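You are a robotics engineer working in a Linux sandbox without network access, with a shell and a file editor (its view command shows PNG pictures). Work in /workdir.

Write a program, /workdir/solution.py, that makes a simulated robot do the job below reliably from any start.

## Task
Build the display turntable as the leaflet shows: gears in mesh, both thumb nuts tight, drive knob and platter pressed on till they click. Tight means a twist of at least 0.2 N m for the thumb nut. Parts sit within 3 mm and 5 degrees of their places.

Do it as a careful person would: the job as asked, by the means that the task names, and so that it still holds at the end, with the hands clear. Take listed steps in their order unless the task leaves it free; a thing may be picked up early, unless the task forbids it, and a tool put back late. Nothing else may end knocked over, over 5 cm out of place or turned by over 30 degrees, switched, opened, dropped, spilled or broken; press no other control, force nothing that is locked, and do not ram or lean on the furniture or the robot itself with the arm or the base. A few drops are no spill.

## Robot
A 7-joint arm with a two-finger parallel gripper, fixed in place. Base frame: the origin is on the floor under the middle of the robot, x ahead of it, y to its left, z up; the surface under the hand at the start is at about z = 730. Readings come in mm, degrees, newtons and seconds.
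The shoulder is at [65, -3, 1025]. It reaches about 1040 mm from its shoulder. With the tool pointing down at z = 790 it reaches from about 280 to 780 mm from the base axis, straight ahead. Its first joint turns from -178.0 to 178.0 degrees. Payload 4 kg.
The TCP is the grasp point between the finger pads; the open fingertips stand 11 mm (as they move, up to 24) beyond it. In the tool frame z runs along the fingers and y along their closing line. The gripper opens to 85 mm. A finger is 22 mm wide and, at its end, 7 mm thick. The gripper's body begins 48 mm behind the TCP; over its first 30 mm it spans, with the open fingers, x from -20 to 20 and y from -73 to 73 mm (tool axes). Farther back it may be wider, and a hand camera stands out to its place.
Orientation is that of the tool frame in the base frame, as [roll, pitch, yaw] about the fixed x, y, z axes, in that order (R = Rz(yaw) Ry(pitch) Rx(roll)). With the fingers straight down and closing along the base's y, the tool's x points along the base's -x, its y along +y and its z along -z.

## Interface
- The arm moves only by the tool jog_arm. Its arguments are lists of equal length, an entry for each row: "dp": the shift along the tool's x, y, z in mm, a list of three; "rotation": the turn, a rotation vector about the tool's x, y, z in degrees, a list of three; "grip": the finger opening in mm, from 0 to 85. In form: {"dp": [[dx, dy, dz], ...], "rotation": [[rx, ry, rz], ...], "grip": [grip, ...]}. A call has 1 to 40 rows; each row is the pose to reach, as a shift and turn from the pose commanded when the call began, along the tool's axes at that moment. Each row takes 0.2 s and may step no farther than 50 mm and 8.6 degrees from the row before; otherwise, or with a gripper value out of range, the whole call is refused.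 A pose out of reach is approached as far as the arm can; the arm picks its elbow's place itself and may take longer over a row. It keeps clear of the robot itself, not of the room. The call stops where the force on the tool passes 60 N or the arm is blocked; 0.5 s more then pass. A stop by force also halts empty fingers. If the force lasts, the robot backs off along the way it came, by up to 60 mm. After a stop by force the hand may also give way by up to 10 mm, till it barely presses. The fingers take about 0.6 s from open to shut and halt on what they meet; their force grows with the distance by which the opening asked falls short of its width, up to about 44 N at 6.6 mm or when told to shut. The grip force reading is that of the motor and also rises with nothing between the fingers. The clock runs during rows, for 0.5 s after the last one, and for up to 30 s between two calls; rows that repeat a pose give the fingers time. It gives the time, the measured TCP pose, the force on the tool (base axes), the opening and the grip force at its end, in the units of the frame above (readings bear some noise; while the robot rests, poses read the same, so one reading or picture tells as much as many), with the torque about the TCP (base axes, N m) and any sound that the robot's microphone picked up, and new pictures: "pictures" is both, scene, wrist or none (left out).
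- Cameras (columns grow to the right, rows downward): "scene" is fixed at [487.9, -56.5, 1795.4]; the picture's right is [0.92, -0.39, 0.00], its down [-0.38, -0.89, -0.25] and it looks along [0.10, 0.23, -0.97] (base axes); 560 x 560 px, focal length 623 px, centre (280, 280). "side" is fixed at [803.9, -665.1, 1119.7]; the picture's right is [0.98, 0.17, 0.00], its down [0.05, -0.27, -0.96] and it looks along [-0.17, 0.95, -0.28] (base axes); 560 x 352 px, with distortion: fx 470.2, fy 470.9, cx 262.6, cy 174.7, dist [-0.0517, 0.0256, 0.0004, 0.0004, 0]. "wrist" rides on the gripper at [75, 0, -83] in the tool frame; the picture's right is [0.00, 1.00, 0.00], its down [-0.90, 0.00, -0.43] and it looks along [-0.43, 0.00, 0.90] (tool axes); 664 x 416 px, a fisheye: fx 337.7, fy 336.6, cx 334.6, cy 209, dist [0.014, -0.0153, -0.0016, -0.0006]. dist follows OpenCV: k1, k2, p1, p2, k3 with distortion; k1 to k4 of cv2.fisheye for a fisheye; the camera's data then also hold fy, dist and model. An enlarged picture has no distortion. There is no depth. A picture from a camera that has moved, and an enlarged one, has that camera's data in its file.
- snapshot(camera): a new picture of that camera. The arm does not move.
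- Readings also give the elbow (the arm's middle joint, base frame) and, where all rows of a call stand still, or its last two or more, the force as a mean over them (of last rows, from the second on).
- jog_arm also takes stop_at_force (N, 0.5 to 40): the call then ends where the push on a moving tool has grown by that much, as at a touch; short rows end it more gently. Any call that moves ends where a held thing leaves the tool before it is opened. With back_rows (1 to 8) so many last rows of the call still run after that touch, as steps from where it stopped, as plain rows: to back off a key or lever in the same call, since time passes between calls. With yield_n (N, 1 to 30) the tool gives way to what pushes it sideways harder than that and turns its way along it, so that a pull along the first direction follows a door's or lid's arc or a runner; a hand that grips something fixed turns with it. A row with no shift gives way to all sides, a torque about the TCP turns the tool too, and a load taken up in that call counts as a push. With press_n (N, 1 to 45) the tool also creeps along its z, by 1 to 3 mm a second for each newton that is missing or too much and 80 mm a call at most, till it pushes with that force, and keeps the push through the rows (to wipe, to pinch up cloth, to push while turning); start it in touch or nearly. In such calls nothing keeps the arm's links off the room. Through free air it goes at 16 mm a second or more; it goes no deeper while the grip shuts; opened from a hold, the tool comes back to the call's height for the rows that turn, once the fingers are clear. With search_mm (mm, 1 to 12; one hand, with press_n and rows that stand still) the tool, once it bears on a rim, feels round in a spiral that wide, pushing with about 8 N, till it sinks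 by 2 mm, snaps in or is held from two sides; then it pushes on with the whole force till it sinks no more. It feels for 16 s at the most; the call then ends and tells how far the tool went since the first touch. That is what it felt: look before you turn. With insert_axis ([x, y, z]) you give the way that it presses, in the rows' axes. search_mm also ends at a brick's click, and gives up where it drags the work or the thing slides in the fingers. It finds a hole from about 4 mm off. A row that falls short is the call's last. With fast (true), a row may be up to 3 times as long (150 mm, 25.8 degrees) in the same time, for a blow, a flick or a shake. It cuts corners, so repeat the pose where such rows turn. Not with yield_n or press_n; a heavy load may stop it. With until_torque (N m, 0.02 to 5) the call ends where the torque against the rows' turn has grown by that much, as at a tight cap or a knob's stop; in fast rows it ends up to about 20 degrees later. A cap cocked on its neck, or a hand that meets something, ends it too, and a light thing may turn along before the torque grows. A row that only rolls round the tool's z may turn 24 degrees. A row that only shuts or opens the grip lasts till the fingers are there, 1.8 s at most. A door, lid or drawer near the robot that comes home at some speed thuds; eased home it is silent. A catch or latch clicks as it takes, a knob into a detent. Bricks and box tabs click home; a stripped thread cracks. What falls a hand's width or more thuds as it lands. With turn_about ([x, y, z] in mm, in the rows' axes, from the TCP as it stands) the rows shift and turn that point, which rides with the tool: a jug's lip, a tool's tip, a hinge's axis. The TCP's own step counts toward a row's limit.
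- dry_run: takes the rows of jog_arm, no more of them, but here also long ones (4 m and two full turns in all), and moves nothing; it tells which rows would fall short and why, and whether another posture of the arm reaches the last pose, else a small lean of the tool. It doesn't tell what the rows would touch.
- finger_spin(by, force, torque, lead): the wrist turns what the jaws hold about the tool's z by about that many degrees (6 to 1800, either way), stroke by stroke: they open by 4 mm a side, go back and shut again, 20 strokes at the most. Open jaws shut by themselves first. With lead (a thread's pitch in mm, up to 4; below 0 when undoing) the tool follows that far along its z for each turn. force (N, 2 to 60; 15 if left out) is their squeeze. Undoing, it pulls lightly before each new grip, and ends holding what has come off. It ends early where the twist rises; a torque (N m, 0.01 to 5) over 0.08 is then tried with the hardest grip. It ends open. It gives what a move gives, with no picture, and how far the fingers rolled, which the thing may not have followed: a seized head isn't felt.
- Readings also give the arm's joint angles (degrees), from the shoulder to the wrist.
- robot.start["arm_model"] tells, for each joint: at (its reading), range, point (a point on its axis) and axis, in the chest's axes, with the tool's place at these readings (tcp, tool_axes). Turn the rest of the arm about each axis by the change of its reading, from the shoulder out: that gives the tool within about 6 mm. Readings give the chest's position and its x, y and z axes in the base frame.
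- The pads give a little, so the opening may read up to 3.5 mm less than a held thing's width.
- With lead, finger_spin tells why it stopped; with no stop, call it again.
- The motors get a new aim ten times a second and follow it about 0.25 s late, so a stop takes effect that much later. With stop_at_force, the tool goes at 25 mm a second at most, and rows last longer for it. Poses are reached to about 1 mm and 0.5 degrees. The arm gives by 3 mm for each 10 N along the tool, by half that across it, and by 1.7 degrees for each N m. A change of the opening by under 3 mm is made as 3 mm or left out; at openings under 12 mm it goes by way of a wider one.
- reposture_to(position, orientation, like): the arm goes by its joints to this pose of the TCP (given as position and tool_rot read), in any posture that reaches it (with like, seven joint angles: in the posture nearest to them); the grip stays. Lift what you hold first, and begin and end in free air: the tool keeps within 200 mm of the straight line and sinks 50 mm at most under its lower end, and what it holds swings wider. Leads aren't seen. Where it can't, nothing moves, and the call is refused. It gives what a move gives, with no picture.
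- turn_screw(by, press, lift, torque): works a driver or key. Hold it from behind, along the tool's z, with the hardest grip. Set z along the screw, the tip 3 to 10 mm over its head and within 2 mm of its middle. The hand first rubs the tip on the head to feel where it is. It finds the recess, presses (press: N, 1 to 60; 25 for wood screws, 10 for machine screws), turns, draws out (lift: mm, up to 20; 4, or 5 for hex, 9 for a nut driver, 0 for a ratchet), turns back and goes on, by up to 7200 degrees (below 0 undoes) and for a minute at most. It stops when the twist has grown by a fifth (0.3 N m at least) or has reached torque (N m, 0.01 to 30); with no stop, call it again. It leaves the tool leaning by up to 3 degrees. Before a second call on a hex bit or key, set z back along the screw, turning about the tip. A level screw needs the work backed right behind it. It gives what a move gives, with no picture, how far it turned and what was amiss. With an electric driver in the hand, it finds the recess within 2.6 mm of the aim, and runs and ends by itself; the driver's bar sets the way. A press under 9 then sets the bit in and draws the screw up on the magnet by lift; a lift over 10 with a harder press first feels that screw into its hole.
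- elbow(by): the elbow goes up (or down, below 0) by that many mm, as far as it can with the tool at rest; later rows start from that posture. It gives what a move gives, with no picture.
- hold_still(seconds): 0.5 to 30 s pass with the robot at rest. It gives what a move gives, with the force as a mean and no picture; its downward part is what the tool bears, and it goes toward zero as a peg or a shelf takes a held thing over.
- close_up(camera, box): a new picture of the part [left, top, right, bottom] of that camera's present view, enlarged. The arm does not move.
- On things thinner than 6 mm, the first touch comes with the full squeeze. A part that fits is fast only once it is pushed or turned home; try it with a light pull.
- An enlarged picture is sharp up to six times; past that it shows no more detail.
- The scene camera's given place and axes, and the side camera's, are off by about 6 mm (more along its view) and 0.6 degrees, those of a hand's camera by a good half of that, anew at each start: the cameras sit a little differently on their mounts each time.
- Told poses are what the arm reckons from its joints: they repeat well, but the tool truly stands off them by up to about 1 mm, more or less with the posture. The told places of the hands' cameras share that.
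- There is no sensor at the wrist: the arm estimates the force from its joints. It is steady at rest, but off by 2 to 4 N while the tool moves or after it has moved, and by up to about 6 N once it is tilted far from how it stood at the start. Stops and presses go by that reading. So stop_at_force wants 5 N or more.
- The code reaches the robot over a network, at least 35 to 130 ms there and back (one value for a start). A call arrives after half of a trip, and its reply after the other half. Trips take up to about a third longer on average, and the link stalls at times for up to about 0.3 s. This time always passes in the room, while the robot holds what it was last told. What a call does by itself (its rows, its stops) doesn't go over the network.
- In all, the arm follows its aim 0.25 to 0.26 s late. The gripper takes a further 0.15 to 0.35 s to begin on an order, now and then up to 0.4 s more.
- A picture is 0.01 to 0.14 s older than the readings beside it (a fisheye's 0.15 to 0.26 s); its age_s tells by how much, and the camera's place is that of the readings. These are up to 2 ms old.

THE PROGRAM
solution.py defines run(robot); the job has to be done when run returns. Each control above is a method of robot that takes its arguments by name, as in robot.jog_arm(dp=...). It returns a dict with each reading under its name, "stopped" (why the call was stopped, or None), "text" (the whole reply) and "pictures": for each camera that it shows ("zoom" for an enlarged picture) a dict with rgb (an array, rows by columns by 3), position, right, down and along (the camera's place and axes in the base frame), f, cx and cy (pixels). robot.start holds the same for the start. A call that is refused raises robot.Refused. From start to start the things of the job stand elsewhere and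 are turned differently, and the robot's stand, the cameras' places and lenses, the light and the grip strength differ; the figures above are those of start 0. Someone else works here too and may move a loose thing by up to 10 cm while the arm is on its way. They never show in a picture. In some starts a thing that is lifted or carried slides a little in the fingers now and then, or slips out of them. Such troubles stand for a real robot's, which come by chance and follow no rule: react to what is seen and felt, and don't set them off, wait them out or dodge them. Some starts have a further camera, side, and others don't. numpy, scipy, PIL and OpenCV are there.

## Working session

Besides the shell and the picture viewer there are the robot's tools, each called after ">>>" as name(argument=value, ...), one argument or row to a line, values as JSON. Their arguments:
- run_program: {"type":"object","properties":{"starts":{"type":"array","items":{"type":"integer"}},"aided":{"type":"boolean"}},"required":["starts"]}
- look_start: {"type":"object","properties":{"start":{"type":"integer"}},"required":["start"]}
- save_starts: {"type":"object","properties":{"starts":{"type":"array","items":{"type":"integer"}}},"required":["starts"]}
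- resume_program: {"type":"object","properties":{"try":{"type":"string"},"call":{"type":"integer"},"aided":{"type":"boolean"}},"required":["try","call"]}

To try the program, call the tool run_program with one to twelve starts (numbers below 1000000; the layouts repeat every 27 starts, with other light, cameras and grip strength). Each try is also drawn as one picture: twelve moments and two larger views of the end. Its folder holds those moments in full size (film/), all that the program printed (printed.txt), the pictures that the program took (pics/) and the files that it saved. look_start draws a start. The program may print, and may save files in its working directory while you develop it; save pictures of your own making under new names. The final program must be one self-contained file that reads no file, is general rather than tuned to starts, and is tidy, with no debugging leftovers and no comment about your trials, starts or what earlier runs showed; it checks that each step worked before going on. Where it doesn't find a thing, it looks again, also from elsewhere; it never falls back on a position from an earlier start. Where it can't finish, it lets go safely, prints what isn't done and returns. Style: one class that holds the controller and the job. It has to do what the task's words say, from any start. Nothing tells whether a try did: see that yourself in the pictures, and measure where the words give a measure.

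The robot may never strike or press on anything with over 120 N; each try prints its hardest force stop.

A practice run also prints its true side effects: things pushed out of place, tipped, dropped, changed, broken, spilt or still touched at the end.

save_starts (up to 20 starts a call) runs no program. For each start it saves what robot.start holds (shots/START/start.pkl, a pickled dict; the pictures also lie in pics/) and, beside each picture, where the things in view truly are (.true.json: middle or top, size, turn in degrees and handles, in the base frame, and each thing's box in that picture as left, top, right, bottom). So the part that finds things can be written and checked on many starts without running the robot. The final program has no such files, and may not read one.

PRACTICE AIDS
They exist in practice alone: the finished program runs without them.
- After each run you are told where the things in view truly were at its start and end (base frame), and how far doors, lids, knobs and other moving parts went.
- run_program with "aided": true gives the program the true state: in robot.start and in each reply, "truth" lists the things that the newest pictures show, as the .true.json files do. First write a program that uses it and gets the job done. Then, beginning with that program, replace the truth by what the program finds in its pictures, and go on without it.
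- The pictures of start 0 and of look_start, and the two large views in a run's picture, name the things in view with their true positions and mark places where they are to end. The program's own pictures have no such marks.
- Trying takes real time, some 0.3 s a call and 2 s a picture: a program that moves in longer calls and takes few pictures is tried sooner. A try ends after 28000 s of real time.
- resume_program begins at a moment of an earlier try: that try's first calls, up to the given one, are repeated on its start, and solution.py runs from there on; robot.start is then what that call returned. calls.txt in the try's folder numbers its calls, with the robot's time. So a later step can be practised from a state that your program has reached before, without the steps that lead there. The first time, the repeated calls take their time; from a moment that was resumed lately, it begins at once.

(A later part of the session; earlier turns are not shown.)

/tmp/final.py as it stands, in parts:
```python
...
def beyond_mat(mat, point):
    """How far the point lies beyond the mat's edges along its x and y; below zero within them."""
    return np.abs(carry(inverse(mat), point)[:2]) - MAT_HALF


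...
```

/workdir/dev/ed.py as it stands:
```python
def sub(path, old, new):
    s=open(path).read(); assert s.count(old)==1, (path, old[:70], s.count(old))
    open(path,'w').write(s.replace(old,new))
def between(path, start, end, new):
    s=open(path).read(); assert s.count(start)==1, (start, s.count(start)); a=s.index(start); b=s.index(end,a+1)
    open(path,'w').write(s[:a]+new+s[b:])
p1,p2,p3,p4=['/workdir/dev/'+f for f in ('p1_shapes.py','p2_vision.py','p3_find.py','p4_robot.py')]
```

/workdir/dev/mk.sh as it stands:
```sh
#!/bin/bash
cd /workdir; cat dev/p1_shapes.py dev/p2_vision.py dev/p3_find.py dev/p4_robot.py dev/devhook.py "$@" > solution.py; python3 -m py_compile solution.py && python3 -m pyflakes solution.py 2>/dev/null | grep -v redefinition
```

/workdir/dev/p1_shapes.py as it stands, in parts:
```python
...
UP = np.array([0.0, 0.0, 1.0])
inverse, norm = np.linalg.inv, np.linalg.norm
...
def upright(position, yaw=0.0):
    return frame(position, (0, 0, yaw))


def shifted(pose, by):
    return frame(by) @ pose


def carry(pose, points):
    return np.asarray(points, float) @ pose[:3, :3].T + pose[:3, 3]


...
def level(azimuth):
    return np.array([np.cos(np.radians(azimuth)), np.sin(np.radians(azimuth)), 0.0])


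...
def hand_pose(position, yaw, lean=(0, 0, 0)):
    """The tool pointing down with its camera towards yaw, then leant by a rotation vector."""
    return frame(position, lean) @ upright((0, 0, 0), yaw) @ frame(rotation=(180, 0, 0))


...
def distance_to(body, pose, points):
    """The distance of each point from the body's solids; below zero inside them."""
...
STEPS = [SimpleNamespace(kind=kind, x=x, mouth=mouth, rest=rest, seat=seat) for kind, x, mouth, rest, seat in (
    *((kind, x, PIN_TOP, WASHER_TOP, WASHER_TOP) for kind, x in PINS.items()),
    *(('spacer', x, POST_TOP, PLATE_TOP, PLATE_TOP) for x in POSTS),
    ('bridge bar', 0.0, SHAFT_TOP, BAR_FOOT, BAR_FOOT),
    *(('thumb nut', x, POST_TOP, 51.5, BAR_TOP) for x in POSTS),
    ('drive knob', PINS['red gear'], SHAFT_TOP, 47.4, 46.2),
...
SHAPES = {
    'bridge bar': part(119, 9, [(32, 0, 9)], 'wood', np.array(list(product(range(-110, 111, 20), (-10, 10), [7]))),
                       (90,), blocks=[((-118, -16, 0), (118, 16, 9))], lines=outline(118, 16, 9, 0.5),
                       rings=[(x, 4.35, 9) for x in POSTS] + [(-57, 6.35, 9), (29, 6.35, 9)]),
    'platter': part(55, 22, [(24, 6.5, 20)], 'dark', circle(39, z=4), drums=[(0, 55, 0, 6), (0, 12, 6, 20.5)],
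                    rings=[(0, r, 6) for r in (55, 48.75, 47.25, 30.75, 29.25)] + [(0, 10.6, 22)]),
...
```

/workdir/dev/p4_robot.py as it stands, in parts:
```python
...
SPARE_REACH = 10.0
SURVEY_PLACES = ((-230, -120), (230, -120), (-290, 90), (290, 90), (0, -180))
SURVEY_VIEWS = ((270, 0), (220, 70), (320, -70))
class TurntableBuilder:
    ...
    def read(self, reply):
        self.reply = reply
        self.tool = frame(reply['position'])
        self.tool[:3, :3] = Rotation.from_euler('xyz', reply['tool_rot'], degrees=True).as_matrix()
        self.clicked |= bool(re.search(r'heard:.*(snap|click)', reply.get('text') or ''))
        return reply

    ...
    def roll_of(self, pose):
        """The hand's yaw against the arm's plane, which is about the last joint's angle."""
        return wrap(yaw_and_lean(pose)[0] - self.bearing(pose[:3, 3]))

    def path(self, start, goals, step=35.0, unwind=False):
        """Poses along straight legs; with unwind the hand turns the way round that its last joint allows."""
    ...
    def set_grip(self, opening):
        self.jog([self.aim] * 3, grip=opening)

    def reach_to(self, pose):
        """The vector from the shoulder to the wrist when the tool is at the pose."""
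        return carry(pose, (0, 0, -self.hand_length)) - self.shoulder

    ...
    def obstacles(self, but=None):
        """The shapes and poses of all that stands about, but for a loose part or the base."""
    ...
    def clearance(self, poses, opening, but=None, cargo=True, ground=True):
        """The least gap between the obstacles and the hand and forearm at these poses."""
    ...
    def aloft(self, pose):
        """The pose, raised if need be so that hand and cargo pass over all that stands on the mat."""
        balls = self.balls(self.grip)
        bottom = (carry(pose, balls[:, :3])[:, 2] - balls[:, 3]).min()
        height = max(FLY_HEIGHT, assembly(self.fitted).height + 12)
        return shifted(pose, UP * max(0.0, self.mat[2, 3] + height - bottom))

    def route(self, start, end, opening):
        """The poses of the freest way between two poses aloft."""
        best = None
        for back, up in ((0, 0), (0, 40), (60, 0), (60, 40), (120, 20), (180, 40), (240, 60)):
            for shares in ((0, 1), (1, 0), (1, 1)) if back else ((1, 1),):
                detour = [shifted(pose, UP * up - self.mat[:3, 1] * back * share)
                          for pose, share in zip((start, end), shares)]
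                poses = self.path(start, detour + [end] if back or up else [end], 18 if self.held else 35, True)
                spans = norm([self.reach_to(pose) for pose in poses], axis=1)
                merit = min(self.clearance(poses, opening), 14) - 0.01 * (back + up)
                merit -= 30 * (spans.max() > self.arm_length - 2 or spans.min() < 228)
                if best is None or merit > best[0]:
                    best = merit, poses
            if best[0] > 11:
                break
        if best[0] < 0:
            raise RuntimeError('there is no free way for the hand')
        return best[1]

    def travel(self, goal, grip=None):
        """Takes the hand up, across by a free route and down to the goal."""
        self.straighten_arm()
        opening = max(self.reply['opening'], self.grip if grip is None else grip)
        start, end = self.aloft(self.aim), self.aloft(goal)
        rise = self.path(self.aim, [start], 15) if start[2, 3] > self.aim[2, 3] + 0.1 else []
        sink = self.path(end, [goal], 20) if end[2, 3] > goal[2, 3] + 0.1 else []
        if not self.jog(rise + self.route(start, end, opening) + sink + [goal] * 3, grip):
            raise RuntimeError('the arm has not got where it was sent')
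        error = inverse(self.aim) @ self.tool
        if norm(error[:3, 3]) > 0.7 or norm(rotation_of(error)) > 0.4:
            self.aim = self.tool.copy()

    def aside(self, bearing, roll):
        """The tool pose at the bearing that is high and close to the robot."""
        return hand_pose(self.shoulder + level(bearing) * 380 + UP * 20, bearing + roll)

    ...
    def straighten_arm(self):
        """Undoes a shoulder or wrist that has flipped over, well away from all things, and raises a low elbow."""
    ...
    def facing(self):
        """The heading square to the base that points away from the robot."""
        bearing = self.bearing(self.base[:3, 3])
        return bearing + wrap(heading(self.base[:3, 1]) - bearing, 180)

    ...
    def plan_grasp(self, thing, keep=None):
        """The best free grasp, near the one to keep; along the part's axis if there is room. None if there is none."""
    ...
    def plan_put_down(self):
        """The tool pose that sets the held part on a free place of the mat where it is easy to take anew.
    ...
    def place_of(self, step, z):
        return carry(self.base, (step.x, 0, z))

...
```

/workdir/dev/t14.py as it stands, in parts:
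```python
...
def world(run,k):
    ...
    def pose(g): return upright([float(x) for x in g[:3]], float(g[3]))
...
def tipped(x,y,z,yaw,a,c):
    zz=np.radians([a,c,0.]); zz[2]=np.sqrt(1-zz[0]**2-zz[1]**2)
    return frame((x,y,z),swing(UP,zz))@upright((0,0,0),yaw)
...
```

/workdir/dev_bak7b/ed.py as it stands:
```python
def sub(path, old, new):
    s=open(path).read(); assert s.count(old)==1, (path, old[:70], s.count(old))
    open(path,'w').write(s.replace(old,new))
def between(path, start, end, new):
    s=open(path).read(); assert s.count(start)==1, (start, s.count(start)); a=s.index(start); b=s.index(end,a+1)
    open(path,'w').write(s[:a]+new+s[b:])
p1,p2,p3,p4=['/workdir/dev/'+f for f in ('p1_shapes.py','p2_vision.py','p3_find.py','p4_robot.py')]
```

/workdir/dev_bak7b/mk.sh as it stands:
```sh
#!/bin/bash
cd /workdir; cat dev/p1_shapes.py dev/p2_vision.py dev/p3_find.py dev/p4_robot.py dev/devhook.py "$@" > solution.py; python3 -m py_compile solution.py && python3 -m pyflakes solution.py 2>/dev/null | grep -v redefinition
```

```bash
cd /workdir; cat dev/p1_shapes.py
```

```text
"""Builds the display turntable in the order of its leaflet.

Lengths are in mm, angles in degrees and poses are 4 x 4 matrices in the robot's base frame.
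Things are found and measured by fitting their outlines to the edges in the pictures.
"""
import re
from contextlib import suppress
from functools import cache
from itertools import islice, product
from types import SimpleNamespace

import cv2
import numpy as np
from scipy.optimize import least_squares
from scipy.spatial.transform import Rotation

# ---------------------------------------------------------------- geometry

UP = np.array([0.0, 0.0, 1.0])
inverse, norm = np.linalg.inv, np.linalg.norm


def frame(position=(0, 0, 0), rotation=(0, 0, 0)):
    """A pose from a position and a rotation vector."""
    pose = np.eye(4)
    pose[:3, :3] = Rotation.from_rotvec(rotation, degrees=True).as_matrix()
    pose[:3, 3] = position
    return pose


def upright(position, yaw=0.0):
    return frame(position, (0, 0, yaw))


def shifted(pose, by):
    return frame(by) @ pose


def carry(pose, points):
    return np.asarray(points, float) @ pose[:3, :3].T + pose[:3, 3]


def rotation_of(pose):
    return Rotation.from_matrix(pose[:3, :3]).as_rotvec(degrees=True)


def heading(vector):
    return float(np.degrees(np.arctan2(vector[1], vector[0])))


def level(azimuth):
    return np.array([np.cos(np.radians(azimuth)), np.sin(np.radians(azimuth)), 0.0])


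def unit(vectors):
    return vectors / np.maximum(norm(vectors, axis=-1, keepdims=True), 1e-9)


def wrap(angle, period=360.0):
    return (angle + period / 2) % period - period / 2


def swing(start, end):
    """The shortest rotation vector that takes one direction to another."""
    axis = np.cross(start, end)
    return unit(axis) * np.degrees(np.arctan2(norm(axis), np.dot(start, end)))


def tilt_of(pose):
    return float(norm(swing(UP, pose[:3, 2])))


def hand_pose(position, yaw, lean=(0, 0, 0)):
    """The tool pointing down with its camera towards yaw, then leant by a rotation vector."""
    return frame(position, lean) @ upright((0, 0, 0), yaw) @ frame(rotation=(180, 0, 0))


def yaw_and_lean(pose):
    lean = swing(-UP, pose[:3, 2])
    return heading((frame(rotation=-lean) @ pose)[:3, 0]), lean


def lean_towards(azimuth, tilt):
    return level(azimuth - 90) * tilt


def lean_to_stand(pose):
    """The lean of the hand towards its camera at which a part, so posed in the tool frame, stands upright."""
    return float(np.degrees(np.arctan2(pose[0, 2], -pose[2, 2])))


def circle(radius, count=24, z=0.0):
    angles = np.linspace(0, 2 * np.pi, count, endpoint=False)
    return np.column_stack([radius * np.cos(angles), radius * np.sin(angles), np.full(count, z)])


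def lowest(body, pose):
    return carry(pose, body.hull)[:, 2].min()


def middle_of(body, pose):
    return carry(pose, UP * body.height / 2)


def core_of(body, pose):
    """Points inside the body, so posed, that pictures from above show in its colour."""
    return carry(pose, body.core if tilt_of(pose) < 45 else body.bulk)


def flipped(body, pose):
    return pose @ frame(UP * body.height, (180, 0, 0))


def distance_to(body, pose, points):
    """The distance of each point from the body's solids; below zero inside them."""
    local = carry(inverse(pose), points)
    excess = [np.column_stack([np.hypot(local[:, 0] - x, local[:, 1]) - radius,
                               np.maximum(z0 - local[:, 2], local[:, 2] - z1)])
              for x, radius, z0, z1 in body.drums]
    excess += [np.maximum(np.subtract(low, local), local - high) for low, high in body.blocks]
    return np.min([norm(np.maximum(e, 0), axis=1) + np.minimum(e.max(axis=1), 0) for e in excess], axis=0)


def hidden_by(body, pose, points, eye):
    """Tells for each point whether the body stands between it and the eye."""
    to_body = inverse(pose)
    start = carry(to_body, points)
    ray = carry(to_body, eye) - start
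    ray[np.abs(ray) < 1e-9] = 1e-9
    hidden = np.zeros(len(start), bool)
    for x, radius, z0, z1 in body.drums:
        ends = np.clip(np.sort((np.array([z0 + 0.05, z1 - 0.05]) - start[:, 2:]) / ray[:, 2:]), 0, 1)
        offset, flat = start[:, :2] - (x, 0), ray[:, :2]
        nearest = np.clip(-(offset * flat).sum(1) / (flat * flat).sum(1), ends[:, 0], ends[:, 1])
        hidden |= (ends[:, 1] > ends[:, 0]) & (norm(offset + flat * nearest[:, None], axis=1) < radius - 0.12)
    for low, high in body.blocks:
        ends = np.sort(np.stack([(np.add(low, 0.05) - start) / ray, (np.add(high, -0.05) - start) / ray]), axis=0)
        hidden |= np.maximum(ends[0].max(1), 0) < np.minimum(ends[1].min(1), 1)
    return hidden


# ---------------------------------------------------------------- the kit

PLATE_HALF = np.array([125.0, 45.0])
POSTS = (-103.0, 103.0)
PINS = {'white gear': 29.0, 'yellow gear': -21.5, 'red gear': -57.0}
PLATE_TOP, WASHER_TOP, PIN_TOP, BAR_FOOT, BAR_TOP, POST_TOP, SHAFT_TOP = 12.0, 14.0, 30.0, 35.0, 44.0, 57.0, 58.0
THREAD_PITCH = 1.25

# Each step: the part, its x on the base, and the heights of its foot where it meets what it goes onto,
# where it comes to rest by itself, and in the finished turntable.
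STEPS = [SimpleNamespace(kind=kind, x=x, mouth=mouth, rest=rest, seat=seat) for kind, x, mouth, rest, seat in (
    *((kind, x, PIN_TOP, WASHER_TOP, WASHER_TOP) for kind, x in PINS.items()),
    *(('spacer', x, POST_TOP, PLATE_TOP, PLATE_TOP) for x in POSTS),
    ('bridge bar', 0.0, SHAFT_TOP, BAR_FOOT, BAR_FOOT),
    *(('thumb nut', x, POST_TOP, 51.5, BAR_TOP) for x in POSTS),
    ('drive knob', PINS['red gear'], SHAFT_TOP, 47.4, 46.2),
    ('platter', PINS['white gear'], SHAFT_TOP, 47.4, 46.2),
    ('model mount', PINS['white gear'], 68.2, 52.2, 52.2))]
PUSH_FITS = ('drive knob', 'platter')


def shape(drums=(), blocks=(), rings=(), walls=(), lines=(), teeth=0, **more):
    """A thing in its own frame, standing on z = 0 with everything round centred on the x axis.

    Solids: drums (x, radius, z0, z1) and blocks (low corner, high corner).
    Edges: rings (x, radius, z), walls (x, radius, z0, z1) and lines (start, end, weight).
    """
    return SimpleNamespace(drums=list(drums), blocks=list(blocks), rings=list(rings),
                           walls=list(walls), lines=list(lines), teeth=teeth, **more)


def outline(half_x, half_y, z, weight):
    corners = [(-half_x, -half_y, z), (half_x, -half_y, z), (half_x, half_y, z), (-half_x, half_y, z)]
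    return [(corners[i - 1], corners[i], weight) for i in range(4)]


def part(radius, height, grips, colour, core, topples=(), **edges):
    """A loose part.

    grips: each a width and two heights between which the fingers can hold it; it is built in by the first.
    core: points inside it that pictures from above show in its colour.
    topples: the tilts at which it comes to rest when it has fallen over.
    """
    body = shape(radius=radius, height=height, grips=grips, width=grips[0][0], colour=colour, core=core,
                 topples=topples, **edges)
    body.rights_from = 0.6 * np.degrees(np.arctan2(radius, min(height / 2, 13)))
    body.bulk = np.vstack([circle(0.6 * r, 12, np.mean(ends)) for _, r, *ends in body.drums]
                          + [np.linspace(low, high, 14)[1:-1] for low, high in body.blocks])
    body.hull = np.vstack([circle(r, 16, z) for _, r, *ends in body.drums for z in ends]
                          + [np.linspace((low[0], y, z), (high[0], y, z), 15) for low, high in body.blocks
                             for y, z in product((low[1], high[1]), (low[2], high[2]))])
    return body


def gear(teeth, shaft, colour, topples):
    root, tip = 1.25 * teeth - 3.125, 1.25 * teeth + 2.5
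    drums = [(0, tip, 0, 6), (0, root, 6, 8), (0, 9, 8, 20)]
    rings = [(0, root, 0), (0, 3.2, 0), (0, root, 8), (0, 9, 20)]
    walls = [(0, 9, 8, 20)]
    if shaft:
        drums += [(0, 6, 20, 31.2), (0, 4.5, 31.2, 42.8)]
        rings += [(0, 6, 31.2), (0, 4.5, 42.8), (0, 3.3, 44)]
        walls += [(0, 6, 20, 31.2), (0, 4.5, 31.2, 42.8)]
    else:
        rings += [(0, 3.2, 20)]
    return part(tip, 44 if shaft else 20, [(18, 8, 20), (2 * tip, 0, 7)], colour, circle(root - 1.5, z=6), topples,
                drums=drums, rings=rings, walls=walls, teeth=teeth)


SHAPES = {
    'bridge bar': part(119, 9, [(32, 0, 9)], 'wood', np.array(list(product(range(-110, 111, 20), (-10, 10), [7]))),
                       (90,), blocks=[((-118, -16, 0), (118, 16, 9))], lines=outline(118, 16, 9, 0.5),
                       rings=[(x, 4.35, 9) for x in POSTS] + [(-57, 6.35, 9), (29, 6.35, 9)]),
    'platter': part(55, 22, [(24, 6.5, 20)], 'dark', circle(39, z=4), drums=[(0, 55, 0, 6), (0, 12, 6, 20.5)],
                    rings=[(0, r, 6) for r in (55, 48.75, 47.25, 30.75, 29.25)] + [(0, 10.6, 22)]),
    'white gear': gear(24, True, 'white', (127,)),
    'yellow gear': gear(16, False, 'yellow', (134,)),
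    'red gear': gear(12, True, 'red', (109,)),
    'drive knob': part(18, 20, [(36, 1.5, 17)], 'blue', circle(13, z=16), (90, 180),
                       drums=[(0, 18, 0, 17), (0, 15, 17, 20)],
                       rings=[(0, 15, 20), (0, 18, 17), (0, 18, 0)], walls=[(0, 18, 0, 17)]),
    'model mount': part(16, 66, [(32, 2.5, 19), (8, 28, 56)], 'metal', circle(11, z=19), (90, 103),
                        drums=[(0, 16, 0, 19), (0, 8, 19, 24), (0, 4, 24, 58), (0, 6, 58, 63)],
                        rings=[(0, 16, 19), (0, 16, 0), (0, 6, 63), (0, 3, 66)],
                        walls=[(0, 16, 0, 19), (0, 4, 26, 56)]),
    'thumb nut': part(13, 13, [(26, 1, 13)], 'metal', circle(9, z=10), (90, 180), drums=[(0, 8, 0, 4), (0, 13, 4, 13)],
                      rings=[(0, 13, 13), (0, 4.35, 13), (0, 13, 4), (0, 8, 0), (0, 5.1, 0)],
                      walls=[(0, 13, 4, 13), (0, 8, 0, 4)]),
    'spacer': part(9, 23, [(18, 2, 23)], 'dark', circle(6.7, z=19), (90,), drums=[(0, 9, 0, 23)],
                   rings=[(0, r, z) for r in (9, 4.35) for z in (0, 23)], walls=[(0, 9, 0, 23)]),
}


def assembly(steps):
    """The base with the parts of these steps on it, as one shape."""
    whole = shape([(x, 3, WASHER_TOP, PIN_TOP - 1) for x in PINS.values()]
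                  + [(x, 4, PLATE_TOP, POST_TOP - 1) for x in POSTS],
                  blocks=[((*-PLATE_HALF, 0), (*PLATE_HALF, 10.9))], lines=outline(124.6, 44.4, 11.1, 0.1),
                  rings=[(x, r, z) for x in PINS.values() for r, z in ((7, WASHER_TOP), (2, PIN_TOP))]
                  + [(x, 3, POST_TOP) for x in POSTS],
                  walls=[(x, 4, PLATE_TOP, POST_TOP - 4) for x in POSTS], radius=133, height=POST_TOP,
                  colour='plate', core=np.array([(x, y, 10) for x in range(-120, 121, 20) for y in (-38, 38)]),
                  hull=np.array([(*PLATE_HALF * signs, 0) for signs in product((-1, 1), repeat=2)]))
    for step in steps:
        body, at = SHAPES[step.kind], np.array([step.x, 0, step.seat])
        whole.drums += [(x + step.x, r, z0 + step.seat, z1 + step.seat) for x, r, z0, z1 in body.drums]
        whole.walls += [(x + step.x, r, z0 + step.seat, z1 + step.seat) for x, r, z0, z1 in body.walls]
        whole.rings += [(x + step.x, r, z + step.seat) for x, r, z in body.rings]
        whole.blocks += [(at + low, at + high) for low, high in body.blocks]
        whole.lines += [(at + start, at + end, weight) for start, end, weight in body.lines]
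        whole.height = max(whole.height, step.seat + body.height)
    return whole


# The mat's frame is at its middle, with y towards the wall. ROOM is the wall and the exhibits beside the mat.
MAT_HALF, MAT_THICKNESS, BENCH_TOP = np.array([337.0, 237.0]), 2.0, 730.0
ROOM = shape(blocks=[((-2000, 243, -50), (2000, 500, 2000)), ((-1200, 55, -50), (-432, 243, 170))])

# The leaflet's frame is at the middle of its foot. Its solids, sheet and stand, lean back from there.
LEAFLET_LEAN = 27.0
LEAFLET_SOLIDS = shape(blocks=[((-210, 0.2, 0), (210, 3, 297)), ((-180, 3, -200), (180, 300, 297))])
LEAFLET_EDGES = shape(lines=[((-210, 0, 0), (210, 0, 0), 1)] + [((x, 0, 0), (x, 135, 265), 1) for x in (-210, 210)])

# ---------------------------------------------------------------- the hand

CAMERA_POSE = frame((75, 0, -83), (0, -25.5, 0)) @ upright((0, 0, 0), 90)


def finger_reach(opening):
    """How far the fingertips stand beyond the TCP; the fingers swing forward as they shut."""
    return np.sqrt(57.15 ** 2 - (opening / 2 - 5.44) ** 2) - 32.7


def hand_shape(opening):
    """The gripper as it hides things from its own camera, in the tool frame."""
    gap, tip = opening / 2, finger_reach(opening)
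    blocks = [((-22, -45, -140), (22, 45, -55))]
    for low, high in (((-12, gap - 0.8, tip - 39), (12, gap + 14, tip + 1.5)),
                      ((-20, gap - 3, -60), (20, gap + 32, tip - 39))):
        blocks += [(low, high), ((low[0], -high[1], low[2]), (high[0], -low[1], high[2]))]
    return shape(blocks=blocks)


def hand_balls(opening):
    """The hand and wrist as balls (x, y, z, radius) in the tool frame."""
    gap, tip = opening / 2, finger_reach(opening)
    side = [(x, gap + r, tip - back, r) for back, r in ((4, 4), (12, 5), (21, 6.5), (31, 7))
            for x in (r - 11, 0, 11 - r)]
    side += [(x, y, z, 13) for x in (-7, 7)
             for y, z in ((gap + 17, tip - 48), (gap / 2 + 38, tip / 2 - 60), (50 + gap / 4, -78))]
    side += [(0, 22, -76, 24), (52, 28, -148, 23)]
    middle = [(-44, 0, -97, 27), (81, 0, -95, 26), (50, 0, -115, 14)]
    middle += [(0, 0, z, 42) for z in (-115, -145, -175, -205)] + [(0, 0, z, 52) for z in (-250, -310)]
    return np.array(side + [(x, -y, z, r) for x, y, z, r in side] + middle)
```

```bash
cd /workdir; cat > dev/t24.py <<'E'
from t14 import *
b=world('045_start85',7)
t=SimpleNamespace(kind='thumb nut',pose=tipped(683.47,-139.34,731.45,-89.7,-7.69,-3.73)); b.loose=[t]
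print(beyond_mat(b.mat,t.pose[:3,3]))
plan=b.plan_grasp(t); print(plan.gap, plan.opening, plan.slant)
b.aim=b.tool=hand_pose((510,10,888),-60); b.reply={'joint angles':[7,29,8,99,-5,52,68],'opening':85}
for op in (85,42):
    b.grip=op
    print(op,[round(b.clearance([p],op),1) for p in (plan.above,b.aloft(plan.above))])
    try: r=b.route(b.aloft(b.aim),b.aloft(plan.above),op); print(len(r), b.clearance(r,op))
    except RuntimeError as e: print(e)
E
cd dev; python3 t24.py
```

```text
[ -52.54 -102.09]
7.452905582835989 42 -12.0
85 [np.float64(7.7), np.float64(7.7)]
there is no free way for the hand
42 [np.float64(7.8), np.float64(7.8)]
9 0.7282240225907906
```

```bash
cd /workdir; cp -r dev dev_bak8; python3 - <<'E'
import sys; sys.path.insert(0,'dev')
from ed import *
between(p4, "    def route(self, start, end, opening):", "    def aside(self", '''    def route(self, start, end, opening):
        """The poses of the freest way between two poses aloft; it may swing back, outwards and up at either end."""
        best, (across, ahead) = None, self.mat[:3, :2].T
        for back, out, up in DETOURS:
            for shares in ((0, 1), (1, 0), (1, 1)) if back else ((1, 1),):
                detour = [shifted(pose, UP * up + share * (
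                    across * out * np.sign(across @ (pose - self.mat)[:3, 3]) - ahead * back))
                    for pose, share in zip((start, end), shares)]
                poses = self.path(start, detour + [end] if back or up else [end], 18 if self.held else 35, True)
                spans = norm([self.reach_to(pose) for pose in poses], axis=1)
                merit = min(self.clearance(poses, opening), 14) - 0.01 * (back + out + up)
                merit -= 30 * (spans.max() > self.arm_length - 2 or spans.min() < 228)
                if best is None or merit > best[0]:
                    best = merit, poses
            if best[0] > 11:
                break
        if best[0] < -3:
            raise RuntimeError('there is no free way for the hand')
        return best[1]

''' + open(p4).read().split("    def travel(self, goal, grip=None):")[1].split("    def aside(self")[0].join(["    def travel(self, goal, grip=None):",""]))
sub(p4, "best[0] < -3:", "best[0] < 0:")
sub(p4, "SURVEY_PLACES =", "DETOURS = ((0, 0, 0), (0, 0, 40), (60, 0, 0), (60, 0, 40), (120, 0, 20), (180, 0, 40), (120, 50, 0), (200, 70, 20),\n           (240, 0, 60))\nSURVEY_PLACES =")
E
sed -n '/def route/,/def aside/p' dev/p4_robot.py; dev/mk.sh; cd dev; python3 t24.py
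```

```text
    def route(self, start, end, opening):
        """The poses of the freest way between two poses aloft; it may swing back, outwards and up at either end."""
        best, (across, ahead) = None, self.mat[:3, :2].T
        for back, out, up in DETOURS:
            for shares in ((0, 1), (1, 0), (1, 1)) if back else ((1, 1),):
                detour = [shifted(pose, UP * up + share * (
                    across * out * np.sign(across @ (pose - self.mat)[:3, 3]) - ahead * back))
                    for pose, share in zip((start, end), shares)]
                poses = self.path(start, detour + [end] if back or up else [end], 18 if self.held else 35, True)
                spans = norm([self.reach_to(pose) for pose in poses], axis=1)
                merit = min(self.clearance(poses, opening), 14) - 0.01 * (back + out + up)
                merit -= 30 * (spans.max() > self.arm_length - 2 or spans.min() < 228)
                if best is None or merit > best[0]:
                    best = merit, poses
            if best[0] > 11:
                break
        if best[0] < 0:
            raise RuntimeError('there is no free way for the hand')
        return best[1]

    def travel(self, goal, grip=None):
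        """Takes the hand up, across by a free route and down to the goal."""
        self.straighten_arm()
        opening = max(self.reply['opening'], self.grip if grip is None else grip)
        start, end = self.aloft(self.aim), self.aloft(goal)
        rise = self.path(self.aim, [start], 15) if start[2, 3] > self.aim[2, 3] + 0.1 else []
        sink = self.path(end, [goal], 20) if end[2, 3] > goal[2, 3] + 0.1 else []
        if not self.jog(rise + self.route(start, end, opening) + sink + [goal] * 3, grip):
            raise RuntimeError('the arm has not got where it was sent')
        error = inverse(self.aim) @ self.tool
        if norm(error[:3, 3]) > 0.7 or norm(rotation_of(error)) > 0.4:
            self.aim = self.tool.copy()

    def aside(self, bearing, roll):
[ -52.54 -102.09]
7.452905582835989 42 -12.0
85 [np.float64(7.7), np.float64(7.7)]
12 4.636625123349951
42 [np.float64(7.8), np.float64(7.8)]
12 7.781814818707446
```

```bash
cd /workdir; python3 - <<'E'
import sys; sys.path.insert(0,'dev')
from ed import *
sub(p4, """        self.straighten_arm()
        opening = max(""", """        self.straighten_arm()
        if grip is not None and grip < self.reply['opening'] - 20:
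            self.set_grip(grip)
        opening = max(""")
E
dev/mk.sh; cat > dev/t25.py <<'E'
from t14 import *
import collections
rng=np.random.default_rng(int(sys.argv[1])); C=collections.Counter()
runs=['045_start85','045_start72','045_start76','045_start70','045_start78']
W={r:world(r,7) for r in runs}
t0=time.time()
while time.time()-t0<float(sys.argv[2]):
    r=runs[rng.integers(len(runs))]; b=W[r]; b.held=None; b.loose=[]
    kind=list(SHAPES)[1+rng.integers(8)]; body=SHAPES[kind]
    xy=np.array([rng.choice([-1,1])*rng.uniform(150,325), rng.uniform(0,190)])
    pose=upright(carry(b.mat,(*xy,0)),0)
    if min(distance_to(*o,carry(pose,body.hull)).min() for o in b.obstacles())<8 or beyond_mat(b.mat,pose[:3,3]).max()>-body.radius: continue
    t=SimpleNamespace(kind=kind,pose=pose); b.loose=[t]
    plan=b.plan_grasp(t)
    if plan is None: C['noplan']+=1; print('noplan',r,kind,xy.round(), round(norm(pose[:3,3]-b.shoulder))); continue
    home=hand_pose(b.place_of(STEPS[7],90)-level(b.facing())*45,b.facing())
    b.aim=b.tool=home; b.grip=plan.opening; b.reply={'joint angles':[0,0,0,0,0,50,b.roll_of(home)],'opening':plan.opening}
    try: b.route(b.aloft(home),b.aloft(plan.above),plan.opening)
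    except RuntimeError: C['there']+=1; print('no way there',r,kind,xy.round(),round(plan.gap,1),plan.slant); continue
    b.loose=[]; b.held=SimpleNamespace(kind=kind,width=plan.grip[0],pose=inverse(plan.grasp)@plan.pose); b.grip=0
    b.aim=b.tool=plan.above; b.reply={'joint angles':[0,0,0,0,0,50,b.roll_of(plan.above)],'opening':plan.grip[0]}
    try:
        goal=shifted(b.plan_put_down(),UP*30) if plan.slant else home
        b.route(b.aloft(plan.above),b.aloft(goal),plan.grip[0]); C['ok']+=1
    except RuntimeError as e: C['back']+=1; print('no way back',r,kind,xy.round(),round(plan.gap,1),plan.slant,e)
print(C)
E
cd dev; (python3 t25.py 1 240 > /tmp/a1.txt &  python3 t25.py 2 240 > /tmp/a2.txt; wait); cat /tmp/a1.txt /tmp/a2.txt
```

```text
noplan 045_start76 spacer [-196.  143.] 880
noplan 045_start72 drive knob [-169.  120.] 876
noplan 045_start76 red gear [-202.  161.] 898
noplan 045_start78 thumb nut [217. 106.] 854
noplan 045_start72 model mount [291. 158.] 992
noplan 045_start85 spacer [-178.   84.] 720
noplan 045_start76 spacer [-233.  152.] 907
noplan 045_start76 spacer [216.  87.] 706
noplan 045_start72 thumb nut [308. 136.] 980
noplan 045_start72 spacer [277.  92.] 929
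noplan 045_start72 spacer [306. 186.] 1022
noplan 045_start78 spacer [205. 137.] 874
noplan 045_start78 model mount [218. 135.] 879
noplan 045_start72 model mount [-169.  180.] 932
noplan 045_start78 spacer [232. 119.] 871
noplan 045_start70 drive knob [219. 171.] 935
noplan 045_start72 red gear [291. 124.] 963
noplan 045_start70 red gear [-203.   88.] 801
noplan 045_start76 thumb nut [-215.   77.] 840
noplan 045_start70 model mount [224. 181.] 945
noplan 045_start72 drive knob [-163.  125.] 880
noplan 045_start78 spacer [-205.  123.] 783
noplan 045_start78 model mount [222.  90.] 843
Counter({'ok': 212, 'noplan': 23})
noplan 045_start78 spacer [232. 132.] 882
noplan 045_start78 spacer [239. 183.] 928
noplan 045_start72 drive knob [-160.  187.] 938
noplan 045_start76 spacer [-187.  107.] 848
noplan 045_start85 red gear [-195.   88.] 731
noplan 045_start72 thumb nut [-152.  170.] 922
noplan 045_start72 spacer [-177.   82.] 841
noplan 045_start70 thumb nut [-199.   80.] 793
noplan 045_start78 thumb nut [-225.   84.] 749
noplan 045_start72 red gear [256. 174.] 993
noplan 045_start70 thumb nut [234. 125.] 900
noplan 045_start76 drive knob [-229.  137.] 894
noplan 045_start72 thumb nut [261.  93.] 923
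noplan 045_start72 drive knob [285. 126.] 962
noplan 045_start72 spacer [250. 160.] 978
noplan 045_start72 thumb nut [-153.  169.] 921
noplan 045_start72 yellow gear [271.  99.] 933
noplan 045_start70 spacer [246. 133.] 912
noplan 045_start70 drive knob [269. 182.] 963
noplan 045_start76 thumb nut [231.  82.] 701
noplan 045_start85 thumb nut [-177.   94.] 727
noplan 045_start76 spacer [-233.  172.] 923
noplan 045_start72 thumb nut [317. 155.] 1001
noplan 045_start76 yellow gear [-222.  144.] 895
noplan 045_start85 spacer [-178.  148.] 772
noplan 045_start78 drive knob [224. 187.] 925
noplan 045_start72 spacer [266. 174.] 997
noplan 045_start70 thumb nut [229. 159.] 928
Counter({'ok': 189, 'noplan': 28})
```

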